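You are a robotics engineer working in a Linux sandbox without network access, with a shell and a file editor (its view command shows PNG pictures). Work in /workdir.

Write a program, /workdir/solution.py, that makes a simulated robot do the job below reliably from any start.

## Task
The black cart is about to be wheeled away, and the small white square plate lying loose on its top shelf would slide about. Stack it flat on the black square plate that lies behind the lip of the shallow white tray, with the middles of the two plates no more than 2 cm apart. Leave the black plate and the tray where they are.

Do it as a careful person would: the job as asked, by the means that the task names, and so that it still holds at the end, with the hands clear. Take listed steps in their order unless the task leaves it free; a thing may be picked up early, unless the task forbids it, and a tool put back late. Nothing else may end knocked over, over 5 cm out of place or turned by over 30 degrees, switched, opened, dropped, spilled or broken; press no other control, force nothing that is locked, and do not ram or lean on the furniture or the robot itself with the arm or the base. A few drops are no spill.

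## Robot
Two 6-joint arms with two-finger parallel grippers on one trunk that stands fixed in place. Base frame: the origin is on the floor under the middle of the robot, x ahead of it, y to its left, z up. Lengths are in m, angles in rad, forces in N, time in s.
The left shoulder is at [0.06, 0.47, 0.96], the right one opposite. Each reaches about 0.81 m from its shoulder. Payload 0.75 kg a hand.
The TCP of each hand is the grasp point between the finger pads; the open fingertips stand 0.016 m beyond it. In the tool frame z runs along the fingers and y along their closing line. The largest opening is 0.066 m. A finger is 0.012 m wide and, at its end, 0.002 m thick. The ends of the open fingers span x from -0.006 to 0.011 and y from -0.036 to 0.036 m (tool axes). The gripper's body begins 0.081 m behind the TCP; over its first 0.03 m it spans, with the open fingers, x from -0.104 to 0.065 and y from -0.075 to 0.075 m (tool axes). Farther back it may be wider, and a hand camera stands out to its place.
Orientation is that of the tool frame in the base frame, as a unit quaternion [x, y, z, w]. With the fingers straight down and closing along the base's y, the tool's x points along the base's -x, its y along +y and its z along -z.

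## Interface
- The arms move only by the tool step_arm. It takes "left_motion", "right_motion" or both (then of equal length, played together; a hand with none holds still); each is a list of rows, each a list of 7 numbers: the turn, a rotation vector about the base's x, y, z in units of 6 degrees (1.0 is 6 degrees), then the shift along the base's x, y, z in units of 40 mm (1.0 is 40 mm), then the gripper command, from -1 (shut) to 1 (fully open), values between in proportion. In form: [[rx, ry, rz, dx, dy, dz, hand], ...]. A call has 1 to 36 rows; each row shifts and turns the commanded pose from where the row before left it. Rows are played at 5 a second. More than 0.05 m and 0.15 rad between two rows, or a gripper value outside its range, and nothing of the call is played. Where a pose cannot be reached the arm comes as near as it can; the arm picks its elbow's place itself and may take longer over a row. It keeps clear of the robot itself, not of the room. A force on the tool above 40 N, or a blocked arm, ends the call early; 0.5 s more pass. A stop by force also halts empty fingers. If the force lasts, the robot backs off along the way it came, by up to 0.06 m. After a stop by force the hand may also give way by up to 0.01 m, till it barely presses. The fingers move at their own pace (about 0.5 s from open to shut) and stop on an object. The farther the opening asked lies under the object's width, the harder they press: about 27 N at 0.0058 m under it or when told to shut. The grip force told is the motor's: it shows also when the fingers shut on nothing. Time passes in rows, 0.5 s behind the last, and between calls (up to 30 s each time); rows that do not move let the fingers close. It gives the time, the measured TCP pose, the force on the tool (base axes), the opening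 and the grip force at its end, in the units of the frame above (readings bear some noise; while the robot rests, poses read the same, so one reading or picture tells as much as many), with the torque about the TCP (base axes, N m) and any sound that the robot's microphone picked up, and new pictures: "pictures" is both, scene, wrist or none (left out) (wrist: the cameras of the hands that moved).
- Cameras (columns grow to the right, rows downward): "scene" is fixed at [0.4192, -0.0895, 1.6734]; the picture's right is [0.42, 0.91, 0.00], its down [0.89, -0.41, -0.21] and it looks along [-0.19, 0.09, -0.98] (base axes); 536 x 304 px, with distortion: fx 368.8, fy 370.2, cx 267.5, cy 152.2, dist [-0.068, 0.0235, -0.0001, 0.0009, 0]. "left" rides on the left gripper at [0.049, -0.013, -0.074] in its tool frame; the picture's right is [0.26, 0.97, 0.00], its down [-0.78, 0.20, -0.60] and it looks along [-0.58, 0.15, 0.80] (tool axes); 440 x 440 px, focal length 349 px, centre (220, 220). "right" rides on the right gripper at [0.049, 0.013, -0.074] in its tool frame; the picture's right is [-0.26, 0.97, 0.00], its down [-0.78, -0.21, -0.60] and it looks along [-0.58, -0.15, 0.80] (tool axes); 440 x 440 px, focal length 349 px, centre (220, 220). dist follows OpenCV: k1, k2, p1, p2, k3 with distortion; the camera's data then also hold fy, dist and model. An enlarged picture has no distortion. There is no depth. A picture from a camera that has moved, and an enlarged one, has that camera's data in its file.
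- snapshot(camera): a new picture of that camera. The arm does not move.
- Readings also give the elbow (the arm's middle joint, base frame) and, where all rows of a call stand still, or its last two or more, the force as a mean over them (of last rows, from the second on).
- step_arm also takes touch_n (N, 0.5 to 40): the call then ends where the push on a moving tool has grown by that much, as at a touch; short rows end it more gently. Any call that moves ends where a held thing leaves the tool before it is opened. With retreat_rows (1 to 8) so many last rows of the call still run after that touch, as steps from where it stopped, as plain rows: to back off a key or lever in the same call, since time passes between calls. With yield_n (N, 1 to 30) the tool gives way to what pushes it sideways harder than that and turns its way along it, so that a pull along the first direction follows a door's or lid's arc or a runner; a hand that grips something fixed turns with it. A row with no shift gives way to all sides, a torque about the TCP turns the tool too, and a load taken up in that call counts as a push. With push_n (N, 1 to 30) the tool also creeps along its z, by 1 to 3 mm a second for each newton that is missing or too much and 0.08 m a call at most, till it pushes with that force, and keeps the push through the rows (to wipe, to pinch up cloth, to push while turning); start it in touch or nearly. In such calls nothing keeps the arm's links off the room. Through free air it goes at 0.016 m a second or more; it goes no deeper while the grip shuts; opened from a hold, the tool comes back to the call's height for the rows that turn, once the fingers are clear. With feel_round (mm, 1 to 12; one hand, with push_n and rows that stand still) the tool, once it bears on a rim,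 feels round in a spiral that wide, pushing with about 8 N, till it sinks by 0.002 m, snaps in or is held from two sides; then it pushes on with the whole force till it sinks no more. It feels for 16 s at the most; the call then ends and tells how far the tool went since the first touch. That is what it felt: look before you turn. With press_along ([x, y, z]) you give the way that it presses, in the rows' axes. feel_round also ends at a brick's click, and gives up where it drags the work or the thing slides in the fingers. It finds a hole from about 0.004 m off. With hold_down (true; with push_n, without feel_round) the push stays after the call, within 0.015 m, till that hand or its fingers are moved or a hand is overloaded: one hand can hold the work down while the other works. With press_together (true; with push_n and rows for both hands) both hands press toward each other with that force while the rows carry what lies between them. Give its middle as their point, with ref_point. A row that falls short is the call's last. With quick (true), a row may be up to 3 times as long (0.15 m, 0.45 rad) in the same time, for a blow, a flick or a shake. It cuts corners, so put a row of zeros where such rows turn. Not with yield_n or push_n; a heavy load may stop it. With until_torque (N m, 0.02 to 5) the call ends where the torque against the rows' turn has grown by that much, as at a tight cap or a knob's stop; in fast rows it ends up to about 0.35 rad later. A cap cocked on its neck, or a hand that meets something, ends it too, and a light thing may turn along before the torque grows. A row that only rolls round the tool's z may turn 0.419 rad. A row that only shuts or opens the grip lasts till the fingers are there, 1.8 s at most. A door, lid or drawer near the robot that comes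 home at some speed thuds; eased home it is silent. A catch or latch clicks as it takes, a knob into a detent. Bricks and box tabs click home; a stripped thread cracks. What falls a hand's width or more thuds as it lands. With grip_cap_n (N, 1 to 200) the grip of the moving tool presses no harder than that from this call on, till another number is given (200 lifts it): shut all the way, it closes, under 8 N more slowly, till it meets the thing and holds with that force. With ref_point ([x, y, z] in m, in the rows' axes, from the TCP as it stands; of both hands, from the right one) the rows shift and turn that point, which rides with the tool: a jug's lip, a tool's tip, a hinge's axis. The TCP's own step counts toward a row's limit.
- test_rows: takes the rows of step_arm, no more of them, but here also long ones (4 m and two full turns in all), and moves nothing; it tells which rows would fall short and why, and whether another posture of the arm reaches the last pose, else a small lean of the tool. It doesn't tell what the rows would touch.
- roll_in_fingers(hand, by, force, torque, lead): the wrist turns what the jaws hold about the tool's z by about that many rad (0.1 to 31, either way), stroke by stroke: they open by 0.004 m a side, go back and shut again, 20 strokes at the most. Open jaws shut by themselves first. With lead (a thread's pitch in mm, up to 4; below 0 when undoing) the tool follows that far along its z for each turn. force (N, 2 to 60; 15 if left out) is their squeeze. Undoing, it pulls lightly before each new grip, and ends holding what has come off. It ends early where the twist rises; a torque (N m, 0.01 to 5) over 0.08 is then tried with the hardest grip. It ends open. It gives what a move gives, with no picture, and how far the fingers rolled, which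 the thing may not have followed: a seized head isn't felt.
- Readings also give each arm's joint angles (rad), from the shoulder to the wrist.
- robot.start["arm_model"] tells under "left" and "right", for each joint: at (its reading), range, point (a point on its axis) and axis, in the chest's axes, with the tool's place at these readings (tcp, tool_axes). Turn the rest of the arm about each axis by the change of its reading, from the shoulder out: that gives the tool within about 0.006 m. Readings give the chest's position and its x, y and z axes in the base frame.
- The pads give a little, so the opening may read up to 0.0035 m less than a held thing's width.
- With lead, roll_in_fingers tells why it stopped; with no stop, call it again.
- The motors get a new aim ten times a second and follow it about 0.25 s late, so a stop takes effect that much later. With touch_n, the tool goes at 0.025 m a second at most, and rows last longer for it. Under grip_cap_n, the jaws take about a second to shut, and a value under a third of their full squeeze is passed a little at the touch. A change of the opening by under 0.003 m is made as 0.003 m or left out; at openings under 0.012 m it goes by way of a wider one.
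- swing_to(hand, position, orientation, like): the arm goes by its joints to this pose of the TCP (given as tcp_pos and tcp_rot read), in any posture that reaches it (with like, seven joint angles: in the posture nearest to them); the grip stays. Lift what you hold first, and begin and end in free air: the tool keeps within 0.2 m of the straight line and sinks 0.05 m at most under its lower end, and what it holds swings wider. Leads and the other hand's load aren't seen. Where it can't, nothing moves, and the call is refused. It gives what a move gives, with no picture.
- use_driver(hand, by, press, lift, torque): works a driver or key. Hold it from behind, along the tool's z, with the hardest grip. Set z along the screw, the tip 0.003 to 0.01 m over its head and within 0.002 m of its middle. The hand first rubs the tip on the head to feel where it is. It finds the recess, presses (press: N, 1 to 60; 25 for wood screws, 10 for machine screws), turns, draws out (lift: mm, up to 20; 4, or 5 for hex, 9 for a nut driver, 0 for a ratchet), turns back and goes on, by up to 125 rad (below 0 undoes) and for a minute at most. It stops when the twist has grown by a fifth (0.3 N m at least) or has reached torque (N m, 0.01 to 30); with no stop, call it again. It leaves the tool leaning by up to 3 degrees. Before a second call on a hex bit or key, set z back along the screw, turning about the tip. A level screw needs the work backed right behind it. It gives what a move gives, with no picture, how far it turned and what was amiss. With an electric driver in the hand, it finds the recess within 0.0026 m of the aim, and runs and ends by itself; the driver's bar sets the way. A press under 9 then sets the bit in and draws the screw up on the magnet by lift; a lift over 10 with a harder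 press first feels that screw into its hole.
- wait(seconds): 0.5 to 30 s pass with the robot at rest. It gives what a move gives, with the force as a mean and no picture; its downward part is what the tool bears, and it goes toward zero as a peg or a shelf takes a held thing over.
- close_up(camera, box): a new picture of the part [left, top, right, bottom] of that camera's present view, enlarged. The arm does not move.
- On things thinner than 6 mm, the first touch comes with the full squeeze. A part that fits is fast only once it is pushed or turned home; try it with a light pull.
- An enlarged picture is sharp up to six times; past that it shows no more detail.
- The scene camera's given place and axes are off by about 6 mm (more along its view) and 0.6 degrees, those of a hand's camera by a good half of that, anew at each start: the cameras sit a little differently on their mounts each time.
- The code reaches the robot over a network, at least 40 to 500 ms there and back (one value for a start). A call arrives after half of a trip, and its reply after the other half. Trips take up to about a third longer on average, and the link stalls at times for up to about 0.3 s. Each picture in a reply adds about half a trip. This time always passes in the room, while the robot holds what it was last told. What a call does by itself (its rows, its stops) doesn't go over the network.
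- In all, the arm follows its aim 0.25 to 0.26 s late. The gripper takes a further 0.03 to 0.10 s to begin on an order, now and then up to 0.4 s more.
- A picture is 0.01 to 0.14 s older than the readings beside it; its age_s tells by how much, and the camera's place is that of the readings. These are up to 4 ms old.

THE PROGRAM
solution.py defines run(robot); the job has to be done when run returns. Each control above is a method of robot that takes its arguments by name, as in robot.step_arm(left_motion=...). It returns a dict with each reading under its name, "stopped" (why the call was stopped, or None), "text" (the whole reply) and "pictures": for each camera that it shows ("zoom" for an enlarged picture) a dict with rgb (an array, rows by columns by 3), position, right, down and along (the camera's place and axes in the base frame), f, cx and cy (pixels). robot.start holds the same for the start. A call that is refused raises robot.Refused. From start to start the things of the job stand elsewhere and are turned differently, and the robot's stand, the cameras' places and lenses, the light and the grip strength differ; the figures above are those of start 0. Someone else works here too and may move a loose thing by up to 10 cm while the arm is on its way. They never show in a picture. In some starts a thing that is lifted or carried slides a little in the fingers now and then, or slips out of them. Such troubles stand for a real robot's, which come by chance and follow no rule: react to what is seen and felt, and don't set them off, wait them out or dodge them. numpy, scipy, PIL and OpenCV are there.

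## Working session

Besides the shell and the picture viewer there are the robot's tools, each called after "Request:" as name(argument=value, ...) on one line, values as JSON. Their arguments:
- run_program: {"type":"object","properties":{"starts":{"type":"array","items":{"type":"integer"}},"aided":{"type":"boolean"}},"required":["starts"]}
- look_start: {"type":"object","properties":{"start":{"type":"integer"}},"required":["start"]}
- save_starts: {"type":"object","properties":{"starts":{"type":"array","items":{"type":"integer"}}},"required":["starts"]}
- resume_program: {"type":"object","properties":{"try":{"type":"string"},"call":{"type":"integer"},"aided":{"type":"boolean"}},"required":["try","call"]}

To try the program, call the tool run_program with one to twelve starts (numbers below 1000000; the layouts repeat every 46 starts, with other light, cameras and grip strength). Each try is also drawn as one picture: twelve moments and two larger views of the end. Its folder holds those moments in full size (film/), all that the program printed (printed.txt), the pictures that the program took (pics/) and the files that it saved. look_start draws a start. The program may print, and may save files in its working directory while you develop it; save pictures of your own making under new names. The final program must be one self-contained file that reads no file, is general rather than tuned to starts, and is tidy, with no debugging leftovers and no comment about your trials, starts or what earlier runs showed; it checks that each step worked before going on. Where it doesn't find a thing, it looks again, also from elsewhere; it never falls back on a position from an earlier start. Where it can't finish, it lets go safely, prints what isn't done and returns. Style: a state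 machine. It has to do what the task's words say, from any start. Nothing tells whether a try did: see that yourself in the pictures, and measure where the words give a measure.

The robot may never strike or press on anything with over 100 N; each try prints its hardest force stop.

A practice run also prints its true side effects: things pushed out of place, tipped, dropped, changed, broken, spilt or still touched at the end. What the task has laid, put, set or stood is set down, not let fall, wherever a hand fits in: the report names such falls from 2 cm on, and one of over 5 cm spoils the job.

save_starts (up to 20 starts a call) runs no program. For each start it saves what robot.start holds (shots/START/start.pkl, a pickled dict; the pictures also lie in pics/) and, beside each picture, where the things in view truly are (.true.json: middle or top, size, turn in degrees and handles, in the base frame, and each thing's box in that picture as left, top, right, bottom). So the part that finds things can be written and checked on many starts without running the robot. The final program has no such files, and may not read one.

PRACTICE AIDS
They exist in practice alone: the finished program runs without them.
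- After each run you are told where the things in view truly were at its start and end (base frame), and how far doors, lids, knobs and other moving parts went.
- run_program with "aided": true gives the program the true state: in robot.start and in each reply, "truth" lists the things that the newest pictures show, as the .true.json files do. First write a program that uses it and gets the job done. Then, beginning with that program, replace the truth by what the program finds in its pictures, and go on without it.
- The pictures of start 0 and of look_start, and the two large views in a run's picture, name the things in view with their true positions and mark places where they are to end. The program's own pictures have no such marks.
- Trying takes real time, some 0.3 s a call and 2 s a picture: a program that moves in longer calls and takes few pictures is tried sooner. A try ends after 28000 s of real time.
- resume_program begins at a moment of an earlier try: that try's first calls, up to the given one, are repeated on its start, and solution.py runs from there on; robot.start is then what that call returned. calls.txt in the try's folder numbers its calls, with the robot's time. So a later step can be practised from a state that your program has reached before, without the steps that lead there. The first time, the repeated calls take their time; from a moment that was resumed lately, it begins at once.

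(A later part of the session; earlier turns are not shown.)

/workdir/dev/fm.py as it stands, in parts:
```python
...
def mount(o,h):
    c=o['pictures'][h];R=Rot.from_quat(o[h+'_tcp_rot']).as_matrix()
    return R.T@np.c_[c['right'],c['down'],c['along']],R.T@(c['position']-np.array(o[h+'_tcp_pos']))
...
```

View /workdir/dev/w.png

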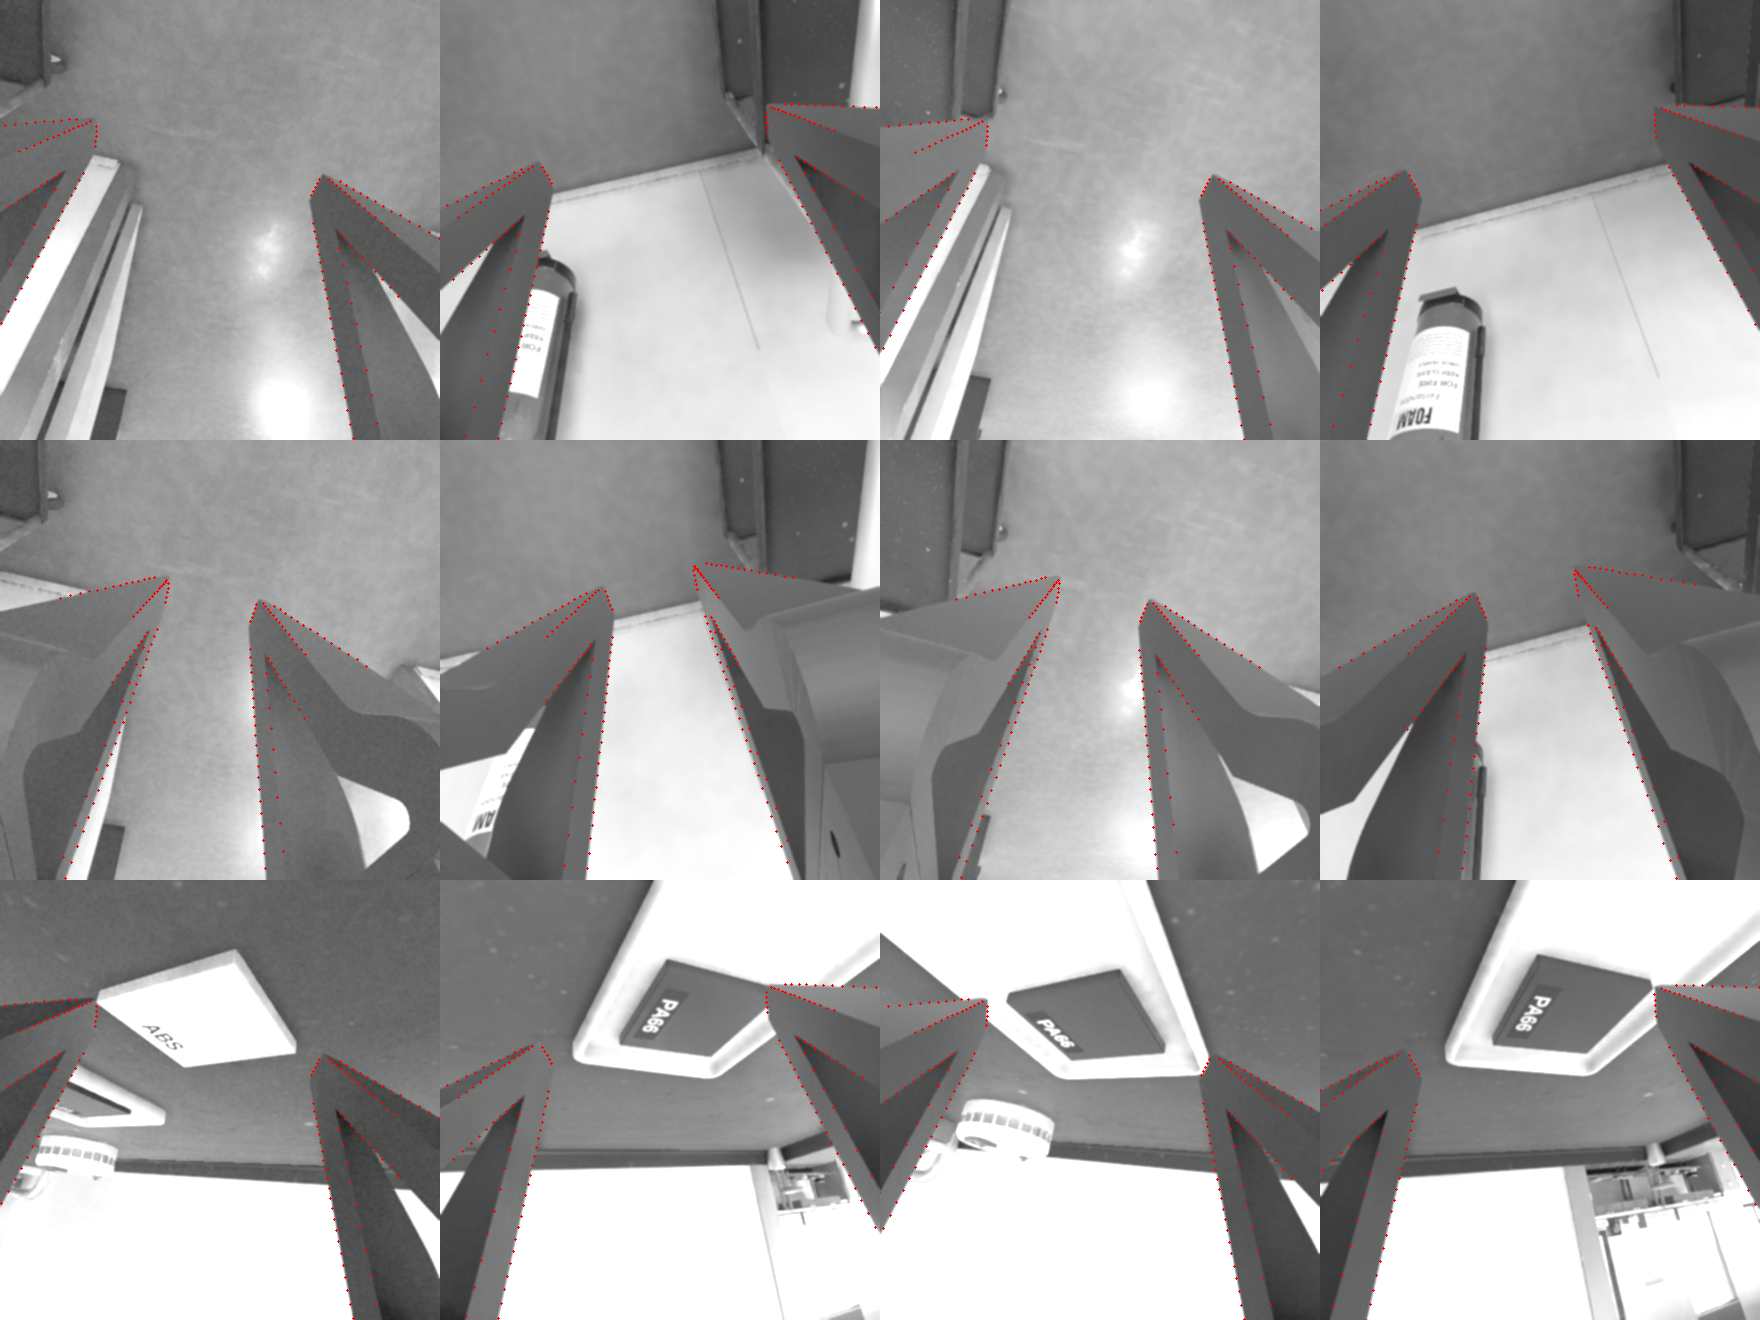

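```bash
cd /workdir; mkdir -p src; cat > src/a_head.py <<'E'
"""Stack the loose white plate on the black plate that lies in the tray.

The plate is barely narrower than the open gripper, and the arm's readings are
off by more than that margin. So each hand camera is first located against its
own fingers, and all fine moves are steered by the pose of a plate as that
camera sees it. The job itself is the state machine `Job` at the end.
"""
import itertools
from collections import namedtuple

import cv2
import numpy as np
from scipy.ndimage import map_coordinates
from scipy.optimize import least_squares
from scipy.spatial.transform import Rotation

# The cart and the things on it (m).
SHELF_Z = 0.85
SIDE, THICK = 0.06, 0.006
TRAY_LONG, TRAY_WIDE, TRAY_HIGH, TRAY_FLOOR = 0.18, 0.10, 0.012, 0.004
WHITE_Z = SHELF_Z + THICK / 2
BLACK_Z = WHITE_Z + TRAY_FLOOR

# The gripper, in the tool frame. FINGER holds the corners of one shut finger,
# FINGER_EDGES the straight edges between them and how many points sample each.
FINGER = 1e-3 * np.array([
    [8.25, 0.05, 16.3], [-1.5, -0.1, 15.85], [-25.15, 6.47, -50.35],
    [15.15, 4.13, -20.3], [8.4, 1.95, 15.7], [15.6, 17.63, -20.25],
    [1.95, 1.86, -1.55], [7.55, 4.87, -30.3], [-15.55, 6.67, -50.35]])
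FINGER_EDGES = [(0, 1, 6), (1, 2, 24), (0, 3, 14), (4, 5, 14), (6, 7, 10), (6, 8, 10)]
OPENING = 0.066
SIGN = {"left": 1, "right": -1}

UP = np.array([0.0, 0.0, 1.0])
DEG = np.pi / 180


# ---------------------------------------------------------------- geometry

def turn(vector):
    return cv2.Rodrigues(np.asarray(vector, float))[0]


def turn_vector(matrix):
    return Rotation.from_matrix(matrix).as_rotvec()


def wrap(angle, period):
    return (angle + period / 2) % period - period / 2


def flat_distance(a, b):
    return float(np.hypot(a[0] - b[0], a[1] - b[1]))


class Pose:
    """A rigid transform: position p and axes R."""

    def __init__(self, p, R=None):
        self.p = np.array(p, float)
        self.R = np.eye(3) if R is None else np.array(R, float)

    @classmethod
    def level(cls, x, y, z, yaw):
        return cls([x, y, z], turn(yaw * UP))

    def __matmul__(self, other):
        return Pose(self.p + self.R @ other.p, self.R @ other.R)

    def __call__(self, points):
        return np.asarray(points) @ self.R.T + self.p

    @property
    def inv(self):
        return Pose(-self.R.T @ self.p, self.R.T)

    @property
    def yaw(self):
        return float(np.arctan2(self.R[1, 0], self.R[0, 0]))

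    @property
    def tilt(self):
        return float(np.arccos(np.clip(self.R[2, 2], -1, 1)))

    def shifted(self, by):
        return Pose(self.p + by, self.R)

    def nudged(self, x):
        """Shifted by x[:3] mm and turned about its own origin by x[3:6] degrees."""
        return Pose(self.p + 1e-3 * x[:3], turn(DEG * x[3:6]) @ self.R)

    def squared_to(self, other):
        """The same square plate, with its sides named as `other` names them."""
        quarters = np.round((self.inv @ other).yaw / (np.pi / 2))
        return self @ Pose.level(0, 0, 0, quarters * np.pi / 2)
E
cat > src/b_vision.py <<'E'


# ------------------------------------------------------------------ vision

class Picture:
    """A picture with its lens. Points are given in the camera's own frame."""

    def __init__(self, data):
        rgb = np.ascontiguousarray(data["rgb"])
        self.f = np.array([data["f"], data.get("fy", data["f"])])
        self.c = np.array([data["cx"], data["cy"]]) - 0.5
        if data.get("dist") is not None:
            lens = np.array([[self.f[0], 0, self.c[0]], [0, self.f[1], self.c[1]], [0, 0, 1]])
            rgb = cv2.undistort(rgb, lens, np.array(data["dist"], float))
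        self.rgb = rgb
        self.grey = cv2.GaussianBlur(rgb.astype(np.float32).mean(axis=2), (0, 0), 0.8)
        self.pose = Pose(data["position"], np.c_[data["right"], data["down"], data["along"]])
        self.clear = np.zeros(self.grey.shape, np.uint8)
        self.clear[3:-3, 3:-3] = 1

    def project(self, points):
        return points[..., :2] / np.maximum(points[..., 2:], 0.005) * self.f + self.c

    def on_plane(self, pixels, camera, z):
        """Where the pixels' rays meet the plane at height z, with the camera posed so."""
        rays = np.c_[(pixels - self.c) / self.f, np.ones(len(pixels))] @ camera.R.T
        reach = (z - camera.p[2]) / np.minimum(rays[:, 2:], -0.02)
        return (camera.p + rays * reach)[:, :2]

    def shows(self, pixels):
        return map_coordinates(self.clear, [pixels[..., 1], pixels[..., 0]], order=0) > 0

    def hide_fingers(self, mount, width):
        for corners in finger_corners(width):
            root = corners[4] + 1.25 * (corners[5] - corners[4])
            outline = self.project(mount.inv(np.vstack([corners, root])))
            low = [[outline[-1, 0], 2 * self.grey.shape[0]]]
            hull = cv2.convexHull(np.vstack([outline, low]).round().astype(np.int32))
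            cv2.fillConvexPoly(self.clear, hull, 0)
            cv2.polylines(self.clear, [hull], True, 0, 7)


def find_edges(image, pixels, normals, span, sign=0):
    """The steepest step within `span` px along each normal: its place and its slope."""
    offsets = np.arange(-span - 0.5, span + 0.6, 0.25)
    path = pixels[:, None] + normals[:, None] * offsets[:, None]
    values = map_coordinates(image, [path[..., 1], path[..., 0]], order=1, mode="nearest")
    slopes = values[:, 4:] - values[:, :-4]
    slopes = sign * slopes if sign else np.abs(slopes)
    offsets = offsets[2:-2]
    best, slope = slopes.argmax(axis=1), slopes.max(axis=1)
    weights = np.maximum(slopes - 0.6 * slope[:, None], 0) + 1e-9
    weights *= np.abs(offsets - offsets[best, None]) <= 1.5
    shift = (weights * offsets).sum(axis=1) / weights.sum(axis=1)
    slope[(best == 0) | (best == len(offsets) - 1)] = 0
    return pixels + normals * shift[:, None], slope


def unit_normals(starts, ends):
    along = ends - starts
    along = along / (np.linalg.norm(along, axis=-1, keepdims=True) + 1e-9)
    return np.stack([along[..., 1], -along[..., 0]], axis=-1)


def softened(residuals, scale):
    """Residuals whose squares add up to the Cauchy loss."""
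    return np.sign(residuals) * scale * np.sqrt(np.log1p((residuals / scale) ** 2))


def nominal_mount(hand):
    """The hand camera's given pose in the tool frame."""
    s = SIGN[hand]
    axes = [[0.2561 * s, -0.7758, -0.5766], [0.9666, 0.2054 * s, 0.1529 * s], [0, -0.5966, 0.8026]]
    return Pose([0.049, -0.013 * s, -0.074], Rotation.from_matrix(axes).as_matrix())


def finger_corners(width):
    corners = FINGER + [0, width / 2, 0]
    return np.array([corners, corners * [1, -1, 1]])


def finger_samples(width):
    """Points on the fingers' edges, and beside each a second one on the same edge."""
    points, ahead = [], []
    for corners in finger_corners(width):
        for a, b, count in FINGER_EDGES:
            share = np.linspace(0.15, 0.9, count)[:, None]
            points.append(corners[a] + share * (corners[b] - corners[a]))
            ahead.append(points[-1] + 0.05 * (corners[b] - corners[a]))
    return np.array([np.vstack(points), np.vstack(ahead)])


def locate_camera(hand, shots):
    """The camera's true pose in the tool frame, from (picture, opening) pairs.

    The fingers stay put in the pictures while all else changes. Returns the pose
    and the share of the fingers' edges that some picture confirms.
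    """
    nominal = nominal_mount(hand)
    lens = shots[0][0]
    images = [np.sqrt(cv2.GaussianBlur(picture.grey, (0, 0), 0.6) + 10) for picture, _ in shots]
    samples = finger_samples(np.median([width for _, width in shots]))

    field = 0
    for image in images:
        gx, gy = cv2.Sobel(image, -1, 1, 0) / 8, cv2.Sobel(image, -1, 0, 1) / 8
        field += np.dstack([gx * gx - gy * gy, 2 * gx * gy]) / (gx * gx + gy * gy + 0.0025)[..., None]
    field = np.pad(cv2.GaussianBlur(field, (0, 0), 2.5), ((1, 1), (1, 1), (0, 0)))
    across = np.arange(-9, 9.1, 0.75)
    seen_from = nominal.inv(samples[:, ::2])
    candidates = []
    for depth in np.arange(-18, 18.1, 1.5):
        shifts = 1e-3 * np.array(list(itertools.product(across, across, [depth])))
        pixels, ahead = lens.project(seen_from[:, None] - shifts[:, None])
        nx, ny = np.moveaxis(unit_normals(pixels, ahead), -1, 0)
        index = np.clip(pixels.round().astype(int) + 1, 0, np.array(field.shape[1::-1]) - 1)
        values = field[index[..., 1], index[..., 0]]
        scores = (values[..., 0] * (nx * nx - ny * ny) + values[..., 1] * 2 * nx * ny).sum(axis=1)
        candidates.append((scores.max(), shifts[scores.argmax()]))
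    x = np.r_[1e3 * nominal.R @ max(candidates, key=lambda c: c[0])[1], 0, 0, 0]

    for span in (6, 4, 2):
        pixels, ahead = lens.project(nominal.nudged(x).inv(samples))
        inside = ((pixels > 6) & (pixels < 2 * lens.c - 6)).all(axis=1)
        edges = [find_edges(image, pixels, unit_normals(pixels, ahead), span) for image in images]
        found = np.array([points for points, _ in edges])
        usable = np.array([(slope > 0.08) & inside for _, slope in edges])

        def gaps(x):
            pixels, ahead = lens.project(nominal.nudged(x).inv(samples))
            return ((found - pixels) * unit_normals(pixels, ahead)).sum(axis=-1)

        x = least_squares(lambda x: np.r_[softened(gaps(x)[usable], span / 4) / np.sqrt(len(shots)),
                                          x[:3] / 5, x[3:] / 0.3], x, method="lm").x
    confirmed = (usable & (np.abs(gaps(x)) < 0.8)).any(axis=0)
    return nominal.nudged(x), confirmed.sum() / max(inside.sum(), 1)


PLATE_CORNERS = np.array(list(itertools.product([-1, 1], repeat=3))) * [SIDE, SIDE, THICK] / 2


def plate_outline(picture, plate):
    """The corner pairs that bound the plate in the picture, running so that normals point out."""
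    corners = picture.project(plate(PLATE_CORNERS)).astype(np.float32)
    first = cv2.convexHull(corners, returnPoints=False).ravel()
    return first, np.roll(first, -1)


def outline_samples(picture, plate):
    """Pixels along the plate's outline, their outward normals and the corners of their edge."""
    corners = picture.project(plate(PLATE_CORNERS))
    rows = []
    for a, b in zip(*plate_outline(picture, plate)):
        count = int(np.linalg.norm(PLATE_CORNERS[a] - PLATE_CORNERS[b]) / 0.0024)
        rows += [(a, b, share) for share in np.linspace(0, 1, count + 2)[1:-1]]
    a, b, share = (np.array(column) for column in zip(*rows))
    pixels = corners[a] + share[:, None] * (corners[b] - corners[a])
    return pixels, unit_normals(corners[a], corners[b]), a, b


def fit_plate(picture, guess, dark, contour=None, tilt_doubt=3.0):
    """Fit the plate's pose in the camera frame to its outline.

    Starts from `guess`, by way of a rough `contour` if there is one. Returns
    the pose and the length of confirmed outline in sides, or None.
    """
    def pose(x):
        return guess @ Pose([0, 0, 0]).nudged(x)

    def prior(x):
        return x / [50, 50, 10, tilt_doubt, tilt_doubt, 30]

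    def contour_gaps(x):
        corners = picture.project(pose(x)(PLATE_CORNERS))
        a, b = plate_outline(picture, pose(x))
        normals = unit_normals(corners[a], corners[b])
        return ((contour[:, None] - corners[a]) * normals).sum(axis=-1).max(axis=1)

    x = np.zeros(6)
    if contour is not None:
        for scale in (10, 2):
            x = least_squares(lambda x: np.r_[softened(contour_gaps(x), scale) / scale, prior(x)],
                              x, method="lm", max_nfev=150, ftol=1e-3).x
    for span in (6, 3, 2):
        pixels, normals, a, b = outline_samples(picture, pose(x))
        found, slope = find_edges(picture.grey, pixels, normals, span, 1 if dark else -1)
        visible = picture.shows(pixels)
        usable = visible & picture.shows(found) & (slope > 4)
        if usable.sum() < 20:
            return None

        def gaps(x):
            corners = picture.project(pose(x)(PLATE_CORNERS))
            return ((found - corners[a]) * unit_normals(corners[a], corners[b])).sum(axis=-1)

        x = least_squares(lambda x: np.r_[softened(gaps(x)[usable], span / 4), prior(x)],
                          x, method="lm", max_nfev=100, ftol=1e-4).x
    confirmed = (usable & (np.abs(gaps(x)) < 1.0)).sum()
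    if confirmed < 0.7 * visible.sum():
        return None
    return pose(x), 4 * confirmed / len(pixels)


def grey_levels(picture):
    """Thresholds between the shelf's grey and white, the likeliest first."""
    low, high = np.percentile(picture.grey[::2, ::2], [20, 99.8])
    return [low + share * (high - low) for share in (0.4, 0.27, 0.55, 0.17, 0.7)]


def spot_plate(picture, camera, expected, dark, within):
    """A plate lying within that distance of the `expected` pose; its pose in the camera frame."""
    for level in grey_levels(picture):
        mask = ((picture.grey < level) == dark).astype(np.uint8) & picture.clear
        mask = cv2.morphologyEx(mask, cv2.MORPH_OPEN, np.ones((3, 3), np.uint8))
        inner = cv2.erode(picture.clear, np.ones((5, 5), np.uint8))
        fits = []
        for contour in cv2.findContours(mask, cv2.RETR_LIST, cv2.CHAIN_APPROX_NONE)[0]:
            if cv2.contourArea(contour, oriented=True) > -400:
                continue
            contour = contour[::max(1, len(contour) // 120), 0]
            ground = picture.on_plane(contour, camera, expected.p[2]).astype(np.float32)
            middle, size, angle = cv2.minAreaRect(1e3 * ground)
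            middle, size = 1e-3 * np.array(middle), 1e-3 * np.array(size)
            contour = contour[inner[contour[:, 1], contour[:, 0]] > 0]
            if (flat_distance(middle, expected.p) > within or len(contour) < 30
                    or size.min() < 0.4 * SIDE or not 0.65 * SIDE < size.max() < 1.8 * SIDE):
                continue
            guess = Pose.level(*middle, expected.p[2], angle * DEG).squared_to(expected)
            fit = fit_plate(picture, camera.inv @ guess, dark, contour.astype(float))
            if fit and fit[1] > 2.2:
                plate = camera @ fit[0]
                if plate.tilt < 12 * DEG and abs(plate.p[2] - expected.p[2]) < 0.035:
                    fits.append(fit)
        if fits:
            return max(fits, key=lambda fit: fit[1])[0]
    return None
E
cat > dev/t2.py <<'E'
import glob,time,pickle,sys
sys.path.insert(0,'dev');from kin import Kin,J6
exec(open('src/a_head.py').read()+open('src/b_vision.py').read())
np.set_printoptions(precision=1,suppress=True,linewidth=200)
P,DD=pickle.load(open('dev/fm2.pkl','rb'))
out=[]
for r in sorted(glob.glob('runs/006*')):
    log=pickle.load(open(r+'/log.pkl','rb'));n=int(r.split('start')[1]);st=pickle.load(open(f'shots/{n}/start.pkl','rb'))
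    tr=[t for _,_,_,_,o in log if 'scene' in o['pictures'] for t in o['truth'] if t['name']=='plastic specimen'][:2]
    pl=[Pose.level(*t['centre'],t['yaw']*DEG) for t in tr]
    for h in SIGN:
        K=Kin(st,h)
        os_=[(t,cp,o) for t,hh,cp,_,o in log if hh==h and h in o['pictures'] and o[h+'_width']>.06]
        t0=time.time();mt,qual=locate_camera(h,[(Picture(o['pictures'][h]),o[h+'_width']) for _,_,o in os_[:3]]);t1=time.time()
        m1,q1=locate_camera(h,[(Picture(st['pictures'][h]),.066)])
        tip=np.array([0,0,.016]);ref=nominal_mount(h).nudged(DD[r,h]+[.4,0,-.4,0,0,0])
        print(r,h,'cal %.2f %.2f t %.2f'%(qual,q1,t1-t0),1e3*(ref(mt.inv(tip))-tip),1e3*(ref(m1.inv(tip))-tip))
        for t,cp,o in os_[1:]:
            k=int(flat_distance(cp,pl[1].p)<flat_distance(cp,pl[0].p))
            pic=Picture(o['pictures'][h]);pic.hide_fingers(mt,.066);T=Pose(o[h+'_tcp_pos'],Rotation.from_quat(o[h+'_tcp_rot']).as_matrix())
            t0=time.time();f=spot_plate(pic,T@mt,pl[k],bool(k),.06);t1=time.time()
            if f is None: out.append((r,h,k,None,o));continue
            Tt=pl[k]@f.inv@mt.inv;q=np.array(o[h+'_joint angles'])[J6];q=K.ik(T.p,T.R,q);qt=K.ik(Tt.p,Tt.R,q)
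            out.append((r,h,k,(q,qt,T.p,T.R,Tt.p,Tt.R),None))
            if n in(3,12):print('   ',k,'%.2f'%(t1-t0),'dp',1e3*(Tt.p-T.p),'dr',turn_vector(Tt.R@T.R.T)/DEG,'tool',turn_vector(T.R.T@Tt.R)/DEG,'dq',(qt-q)/DEG)
print(len(out),sum(o[3] is None for o in out));pickle.dump(out,open('dev/t2.pkl','wb'))
bad=[cv2.resize(o[4]['pictures'][o[1]]['rgb'][:,:,::-1],(220,220)) for o in out if o[3] is None][:32]
bad+=[bad[0]*0]*(-len(bad)%8);cv2.imwrite('dev/w.png',np.vstack([np.hstack(bad[i:i+8]) for i in range(0,len(bad),8)]))
E
python3 dev/t2.py
```

```text
runs/006_start12 left cal 0.99 0.89 t 0.17 [0. 0. 0.] [ 0.   0.  -0.1]
    0 0.02 dp [ 1.1  0.7 -2.1] dr [ 1.3 -1.9 -0.2] tool [-1.3 -1.9  0.2] dq [ 0.8  0.3 -0.  -2.3  0.1  1. ]
    0 0.01 dp [ 1.2  0.6 -1.7] dr [ 1.4 -1.7 -0.3] tool [-1.4 -1.7  0.3] dq [ 0.7  0.4 -0.3 -2.3  0.3  1.1]
    0 0.02 dp [ 1.3 -0.2 -1.3] dr [ 0.9 -2.1 -0.4] tool [-0.8 -2.1  0.5] dq [ 0.8  0.4  0.1 -2.4  0.1  1.2]
    0 0.01 dp [ 1.3 -0.2 -0.5] dr [ 1.  -1.9 -0.4] tool [-0.8 -1.9  0.7] dq [ 0.7  0.4 -0.1 -2.4  0.3  1.1]
    0 0.01 dp [ 1.7 -1.7 -0. ] dr [ 0.7 -2.1 -0.5] tool [-0.3 -2.1  0.7] dq [ 0.7  0.6 -0.2 -2.4  0.5  1.1]
    0 0.01 dp [ 1.1 -1.5  0.6] dr [ 0.7 -2.1 -0.6] tool [-0.3 -2.1  0.9] dq [ 0.7  0.5 -0.2 -2.5  0.6  1.1]
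    0 0.01 dp [ 1.2  0.  -0.8] dr [ 1.3 -1.5 -0.4] tool [-1.7 -0.3  0.9] dq [ 0.7  0.5 -0.4 -2.2  0.7  1. ]
    0 0.01 dp [ 0.9 -0.  -0.9] dr [ 1.3 -1.4 -0.5] tool [-1.8 -0.3  0.9] dq [ 0.7  0.5 -0.5 -2.3  0.7  1.2]
    0 0.02 dp [-0.2 -0.9 -0.6] dr [ 0.8 -1.5 -0.6] tool [-0.9 -0.6  1.4] dq [ 0.7  0.4 -0.1 -2.6  0.6  1.6]
    0 0.02 dp [-9.4 -1.6  0.5] dr [ 2.2 -3.8  0.7] tool [-3.8 -1.5  1.8] dq [ 3.7  0.6 -0.2 -8.5  4.5  8.8]
    1 0.02 dp [ -1.1 -10.1  -4.2] dr [ 2.9 -3.4  1.9] tool [-4.7 -0.8  0.9] dq [ 2.2  3.6 -4.9 -5.8  5.1  4.6]
    1 0.02 dp [-0.5 -5.7 -2.5] dr [ 2.3 -2.5  1.2] tool [-3.5 -0.4  0.9] dq [ 1.5  2.4 -3.6 -4.3  3.9  3. ]
runs/006_start12 right cal 0.97 0.78 t 0.18 [-0.  -0.   0.1] [-0.  -0.1 -0.1]
    0 0.01 dp [ 0.1 -7.4  1.5] dr [-0.2  2.2  2.5] tool [ 0.2  2.2 -2.5] dq [-1.  -1.   1.6  1.9  0.5 -3.4]
    0 0.01 dp [ 1.  -6.6  2.3] dr [-0.2  2.5  2.3] tool [ 0.2  2.5 -2.3] dq [-1.2 -0.4  0.3  2.2  1.3 -3.6]
    0 0.01 dp [ 1.6 -8.2 -0.3] dr [-1.3  2.8  1.6] tool [ 0.8  2.7 -1.9] dq [-1.3 -0.5  0.6  2.4  1.2 -3.5]
    0 0.01 dp [ 1.9 -8.2  0.3] dr [-1.4  2.5  1.5] tool [ 0.9  2.5 -1.8] dq [-1.2 -0.4  0.3  2.3  1.4 -3.5]
    0 0.02 dp [  3.7 -10.1  -1.8] dr [-2.3  2.4  0.4] tool [ 1.7  2.4 -1.6] dq [-1.3 -0.5  0.6  2.3  1.2 -3.3]
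    0 0.01 dp [  3.8 -10.4  -1.5] dr [-2.1  2.4  0.4] tool [ 1.6  2.4 -1.4] dq [-1.3 -0.6  0.7  2.4  1.1 -3.3]
    0 0.01 dp [  3.4 -11.6   2.4] dr [0.2 3.7 2.1] tool [-3.   2.7 -1.5] dq [-2.5 -1.5  1.6  4.9  0.5 -6.1]
    0 0.01 dp [  2.9 -10.5   2.4] dr [-0.   3.7  1.9] tool [-2.7  2.8 -1.2] dq [-2.3 -1.1  1.   4.9  1.  -5.9]
    0 0.02 dp [  6.8 -19.8   2.4] dr [-0.5  3.3  1.4] tool [-2.3  2.8 -0.2] dq [-3.3 -3.1  3.1  8.1 -1.7 -9.7]
    0 0.02 dp [ -2.2 -17.8   4. ] dr [-2.3  0.5 -0.8] tool [ 1.6  1.8 -0.2] dq [-0.1 -2.4  2.2  1.6  2.5 -1.7]
    1 0.01 dp [-2.  -5.1  3. ] dr [0.5 2.6 1.9] tool [-0.5  2.6 -1.9] dq [-1.2 -0.3 -0.1  2.4  1.7 -3.6]
    1 0.01 dp [-0.6 -4.8  2.9] dr [0.4 2.8 1.7] tool [-0.5  2.8 -1.7] dq [-1.4 -0.  -0.5  2.5  2.  -3.8]
    1 0.01 dp [-1.2 -7.4 -0. ] dr [-0.8  2.4  1.1] tool [ 0.5  2.4 -1.3] dq [-1.2 -0.4  0.2  2.3  1.4 -3.5]
    1 0.01 dp [-0.3 -7.4  0.3] dr [-0.8  2.3  1. ] tool [ 0.6  2.3 -1.1] dq [-1.3 -0.3 -0.1  2.4  1.6 -3.6]
    1 0.01 dp [  1.3 -10.5  -1.7] dr [-1.9  1.9 -0.1] tool [ 1.7  2.  -0.9] dq [-1.2 -0.4  0.3  2.2  1.3 -3.2]
    1 0.02 dp [  1.8 -10.8  -1.2] dr [-1.8  1.9 -0.1] tool [ 1.6  1.9 -0.9] dq [-1.3 -0.4  0.2  2.4  1.3 -3.6]
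    1 0.01 dp [-0.8 -6.3  1.6] dr [-0.2  2.3  1.2] tool [-1.5  1.9 -0.9] dq [-1.5 -0.3 -0.2  2.8  1.9 -4. ]
    1 0.02 dp [-0.1 -6.7  1.3] dr [-0.3  2.3  1. ] tool [-1.5  2.  -0.7] dq [-1.6 -0.2 -0.3  3.   2.1 -4.2]
    1 0.02 dp [  3.2 -10.6  -1.1] dr [-1.4  1.1  0. ] tool [ 0.3  1.8 -0.2] dq [-1.8 -0.6  0.2  4.3  1.4 -5.8]
    1 0.02 dp [ 6.1 -7.4 -4.4] dr [-1.4 -0.7 -0.5] tool [ 1.5  0.4 -0.5] dq [-0.8  0.5  0.3 -2.7  0.4  1.5]
runs/006_start22 left cal 0.99 0.72 t 0.17 [-0.1  0.   0.1] [-0.2  0.1  0.4]
runs/006_start22 right cal 0.99 0.78 t 0.17 [-0.  0. -0.] [-0.1  0.2  0.3]
runs/006_start27 left cal 0.98 0.84 t 0.17 [0.  0.  0.1] [-0.   0.   0.2]
runs/006_start27 right cal 0.98 0.82 t 0.16 [-0.1  0.   0.1] [-0.1  0.1  0. ]
runs/006_start3 left cal 0.99 0.88 t 0.15 [ 0.  -0.   0.1] [ 0.1 -0.  -0.2]
    0 0.01 dp [ 0.3  0.9 -2.6] dr [ 0.3 -1.2  0. ] tool [-0.3 -1.2 -0.1] dq [ 0.4 -0.3  0.9 -1.1 -1.1  0.8]
    0 0.01 dp [ 0.2  0.7 -1.1] dr [ 0.2 -0.9 -0.1] tool [-0.2 -0.9  0.1] dq [ 0.3 -0.3  0.6 -0.9 -0.8  0.6]
    0 0.01 dp [ 0.8  0.3 -1.2] dr [ 0.1 -1.1 -0.1] tool [-0.1 -1.1  0.1] dq [ 0.4 -0.1  0.6 -1.3 -0.8  1. ]
    0 0.01 dp [ 0.4 -0.1 -0.5] dr [ 0.2 -0.9 -0.1] tool [-0.1 -0.9  0.1] dq [ 0.4 -0.1  0.4 -1.2 -0.5  1. ]
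    0 0.01 dp [ 0.4 -0.9 -0.1] dr [-0.  -0.9 -0.1] tool [ 0.1 -0.9  0.1] dq [ 0.4  0.1  0.2 -1.2 -0.2  1.1]
    0 0.01 dp [ 0.  -0.9  0.5] dr [ 0.  -0.8 -0.3] tool [ 0.2 -0.8  0.3] dq [ 0.4 -0.   0.2 -1.3 -0.2  1. ]
    0 0.01 dp [ 0.5 -0.4 -0.6] dr [ 0.6 -0.4  0.1] tool [-0.7  0.1  0.1] dq [ 0.4  0.3 -0.2 -1.   0.2  0.9]
    0 0.01 dp [ 0.   0.  -0.1] dr [ 0.6 -0.5 -0.1] tool [-0.7 -0.   0.3] dq [ 0.4  0.1 -0.  -1.1  0.1  0.9]
    0 0.01 dp [-0.4 -0.5 -0.3] dr [ 0.3 -0.2 -0.2] tool [-0.2  0.   0.3] dq [ 0.3  0.1 -0.1 -0.7  0.2  0.6]
    0 0.01 dp [-1.  -0.4 -0.2] dr [ 0.3 -0.2 -0.4] tool [-0.1  0.   0.5] dq [ 0.3 -0.   0.  -0.7  0.2  0.4]
    1 0.01 dp [-1.7 -0.1  1.1] dr [ 0.2 -1.2  0.3] tool [-0.3 -1.2 -0.2] dq [ 0.6 -0.5  0.9 -1.3 -0.5  1.1]
    1 0.01 dp [-1.2 -0.3  1. ] dr [ 0.2 -1.1  0.2] tool [-0.2 -1.1 -0.1] dq [ 0.5 -0.4  0.8 -1.2 -0.5  1. ]
    1 0.01 dp [-2.  -0.7  1. ] dr [-0.  -1.1 -0.1] tool [ 0.  -1.1  0. ] dq [ 0.6 -0.2  0.6 -1.3 -0.2  1.1]
    1 0.01 dp [-1.6 -1.   1.4] dr [ 0.1 -1.1 -0. ] tool [-0.1 -1.1  0.1] dq [ 0.6 -0.1  0.4 -1.3 -0.1  1.1]
    1 0.01 dp [-1.5  0.5  1.3] dr [ 0.5 -0.6  0.4] tool [-0.8 -0.1 -0.2] dq [ 0.4 -0.2  0.1 -1.   0.2  1. ]
    1 0.02 dp [-0.9  2.2  2.3] dr [-0.2  0.3 -0.3] tool [0.4 0.  0.2] dq [-0.2 -0.7  0.7  0.5 -0.1 -0.7]
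    1 0.02 dp [-2.8  0.5  1.3] dr [ 0.2 -0.4 -0.4] tool [-0.1 -0.2  0.5] dq [ 0.4 -0.5  0.5 -0.9 -0.   0.6]
    1 0.02 dp [-2.7  0.6  1.2] dr [ 0.2 -0.4 -0.3] tool [-0.2 -0.2  0.5] dq [ 0.4 -0.4  0.5 -0.9 -0.   0.6]
runs/006_start3 right cal 0.99 0.79 t 0.15 [-0.   0.  -0.1] [ 0.2  0.1 -0.3]
    0 0.02 dp [ -0.3 -12.8   1.2] dr [1.3 2.6 2.7] tool [-3.7  1.1 -0.8] dq [-1.9 -3.5  5.5  5.3 -4.2 -5.6]
    0 0.02 dp [ -1.2 -11.    0.7] dr [0.9 2.6 2.3] tool [-3.2  1.4 -0.6] dq [-1.5 -3.1  5.1  4.9 -3.4 -4.8]
    1 0.01 dp [-4.  -1.1 -1. ] dr [0.6 1.1 1.8] tool [-1.   1.1 -1.6] dq [-0.2 -1.   1.8  1.4 -1.2 -2. ]
    1 0.01 dp [-3.  -0.9 -1. ] dr [0.6 1.1 1.6] tool [-1.   1.1 -1.4] dq [-0.3 -0.8  1.4  1.5 -1.  -2. ]
    1 0.02 dp [ 6.3 -3.6 -8.6] dr [-1.4  3.6  0.3] tool [ 1.   3.6 -1. ] dq [-1.8  1.6 -2.2  3.8  1.6 -4.4]
    1 0.01 dp [-2.8 -3.  -3. ] dr [-0.2  1.2  1.1] tool [-0.4  1.3 -1. ] dq [-0.3 -0.6  1.3  1.3 -0.8 -1.6]
    1 0.01 dp [-2.6 -1.1  1.6] dr [0.9 0.9 1.3] tool [-1.5  0.1 -1. ] dq [-0.4 -0.8  0.9  1.7 -0.5 -2.1]
    1 0.02 dp [-1.7 -3.   1.8] dr [1.5 1.5 1.6] tool [-2.5  0.2 -1.1] dq [-1.  -1.   1.5  3.  -0.8 -3.5]
    1 0.02 dp [-1.5 -4.   0.6] dr [0.1 0.4 0.5] tool [-0.5  0.2 -0.3] dq [-0.4 -0.8  1.   1.3 -0.4 -1.7]
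    1 0.02 dp [-0.8 -4.7  0.5] dr [0.  0.3 0.5] tool [-0.5  0.2 -0.3] dq [-0.5 -0.8  1.1  1.3 -0.5 -1.8]
runs/006_start5 left cal 1.00 0.82 t 0.15 [0.  0.  0.1] [-0.  0.  0.]
runs/006_start5 right cal 0.99 0.76 t 0.15 [-0.  0.  0.] [0.  0.1 0.1]
runs/006_start6 left cal 1.00 0.93 t 0.15 [-0.   0.   0.2] [-0.1  0.1  0.3]
runs/006_start6 right cal 0.99 0.77 t 0.15 [-0. -0. -0.] [-0.2  0.   0.3]
runs/006_start8 left cal 0.98 0.86 t 0.16 [-0.1 -0.   0.1] [-0.1  0.1  0.1]
runs/006_start8 right cal 0.99 0.75 t 0.16 [-0.   0.1 -0. ] [-0.1  0.1  0.4]
runs/006_start9 left cal 1.00 0.82 t 0.16 [ 0. -0.  0.] [ 0.  0. -0.]
runs/006_start9 right cal 0.99 0.73 t 0.17 [ 0.  0. -0.] [ 0.  -0.  -0.1]
199 0Traceback (most recent call last):
  File "/workdir/dev/t2.py", line 28, in <module>
    bad+=[bad[0]*0]*(-len(bad)%8);cv2.imwrite('dev/w.png',np.vstack([np.hstack(bad[i:i+8]) for i in range(0,len(bad),8)]))
          ~~~^^^
IndexError: list index out of range
```

```bash
cd /workdir; cat > dev/t3.py <<'E'
import glob,time,pickle,sys
sys.path.insert(0,'dev');from kin import Kin,J6
exec(open('src/a_head.py').read()+open('src/b_vision.py').read())
np.set_printoptions(precision=2,suppress=True,linewidth=200)
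rows=[];miss=0
for r in sorted(glob.glob('runs/006*')):
    log=pickle.load(open(r+'/log.pkl','rb'));n=int(r.split('start')[1]);st=pickle.load(open(f'shots/{n}/start.pkl','rb'))
    tr=[t for _,_,_,_,o in log if 'scene' in o['pictures'] for t in o['truth'] if t['name']=='plastic specimen'][:2]
    pl=[Pose.level(*t['centre'],t['yaw']*DEG) for t in tr]
    for h in SIGN:
        K=Kin(st,h)
        os_=[(t,cp,o) for t,hh,cp,_,o in log if hh==h and h in o['pictures'] and o[h+'_width']>.06]
        mt,qual=locate_camera(h,[(Picture(o['pictures'][h]),o[h+'_width']) for _,_,o in os_[:3]]);V=[]
        for t,cp,o in os_[1:]:
            k=int(flat_distance(cp,pl[1].p)<flat_distance(cp,pl[0].p))
            pic=Picture(o['pictures'][h]);pic.hide_fingers(mt,.066);T=Pose(o[h+'_tcp_pos'],Rotation.from_quat(o[h+'_tcp_rot']).as_matrix())
            f=spot_plate(pic,T@mt,pl[k],bool(k),.06)
            if f is None:miss+=1;continue
            V.append((K.ik(T.p,T.R,np.array(o[h+'_joint angles'])[J6]),k,f,pic))
        if len(V)<3:continue
        def err(x):
            e=[]
            for q,k,f,_ in V:
                W=Pose(*K.fk(q+x*DEG))@mt@f;e.append(np.r_[1e3*(W.p-pl[k].p),turn_vector(W.R@pl[k].R.T)/DEG])
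            return np.array(e)
        x=least_squares(lambda x:(err(x)/[1,1,1,.2,.2,.2]).ravel(),np.zeros(6),loss='cauchy').x;e=err(x)
        print(n,h,len(V),x,'med',np.median(np.abs(e),0))
        rows+=[(np.linalg.norm(ee[3:]),ee,v) for ee,v in zip(e,V)]
print('miss',miss,'p90',np.percentile([np.abs(r[1]) for r in rows],90,axis=0),'max',np.max([np.abs(r[1]) for r in rows],0))
rows.sort(key=lambda r:-r[0]);ims=[]
for _,e,(q,k,f,pic) in rows[:12]:
    px=outline_samples(pic,f)[0];c=np.clip(px.mean(0).astype(int),[125,70],[315,370]);o=c-[125,70]
    im=cv2.resize(pic.rgb[o[1]:o[1]+140,o[0]:o[0]+250,::-1],None,fx=2,fy=2,interpolation=cv2.INTER_CUBIC)
    for p in px:cv2.circle(im,tuple(((p-o)*2+.5).round().astype(int)),1,(0,0,255),-1)
    cv2.putText(im,str(e.round(1)),(3,270),0,.5,(0,255,0));ims.append(im)
cv2.imwrite('dev/w.png',np.vstack([np.hstack(ims[i:i+3]) for i in range(0,12,3)]))
E
python3 dev/t3.py
```

```text
12 left 12 [ 0.65  0.5  -0.35 -2.22  0.52  0.93] med [0.3  0.88 0.7  0.18 0.17 0.1 ]
12 right 20 [-1.25 -0.37  0.1   2.4   1.53 -3.58] med [0.31 0.61 0.65 0.1  0.15 0.07]
22 left 20 [ 0.56 -0.86  1.07 -0.42 -1.59  3.73] med [0.49 0.49 0.63 0.11 0.19 0.08]
27 left 11 [-0.11 -0.21 -0.09  1.1  -0.1   1.48] med [0.3  0.26 0.35 0.07 0.09 0.05]
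27 right 20 [-0.44 -1.13  1.29  1.98 -1.12 -0.35] med [0.29 0.49 1.06 0.13 0.21 0.14]
3 left 18 [ 0.41 -0.09  0.2  -1.09 -0.08  0.85] med [0.75 0.31 0.72 0.1  0.17 0.08]
3 right 10 [-0.47 -0.77  1.04  1.8  -0.54 -2.28] med [0.65 0.59 0.62 0.06 0.32 0.2 ]
5 left 20 [-0.27  0.08 -0.13  0.2   0.71 -1.22] med [0.55 0.41 0.54 0.08 0.17 0.05]
5 right 6 [-0.08 -0.05  0.28 -0.04  0.56 -1.55] med [0.23 0.51 0.69 0.03 0.52 0.06]
6 left 13 [-1.26 -0.39  0.21  2.37  0.77  4.21] med [0.37 0.18 0.36 0.05 0.22 0.05]
6 right 16 [-0.26 -0.06 -0.14 -0.86  1.71 -3.32] med [0.63 0.96 0.6  0.05 0.36 0.07]
8 left 3 [-0.51  0.83 -1.33  0.29  2.31  3.77] med [0.18 0.3  0.27 0.05 0.14 0.13]
8 right 6 [-0.43 -1.91  2.91  1.93 -2.82  3.1 ] med [0.57 0.6  0.61 0.13 0.56 0.58]
9 right 20 [-0.1  -0.94  1.07  0.79 -1.18  2.43] med [0.27 0.58 0.79 0.12 0.21 0.13]
miss 0 p90 [2.53 2.36 1.96 0.86 1.4  0.65] max [9.18 8.62 9.77 1.93 2.68 2.38]
```

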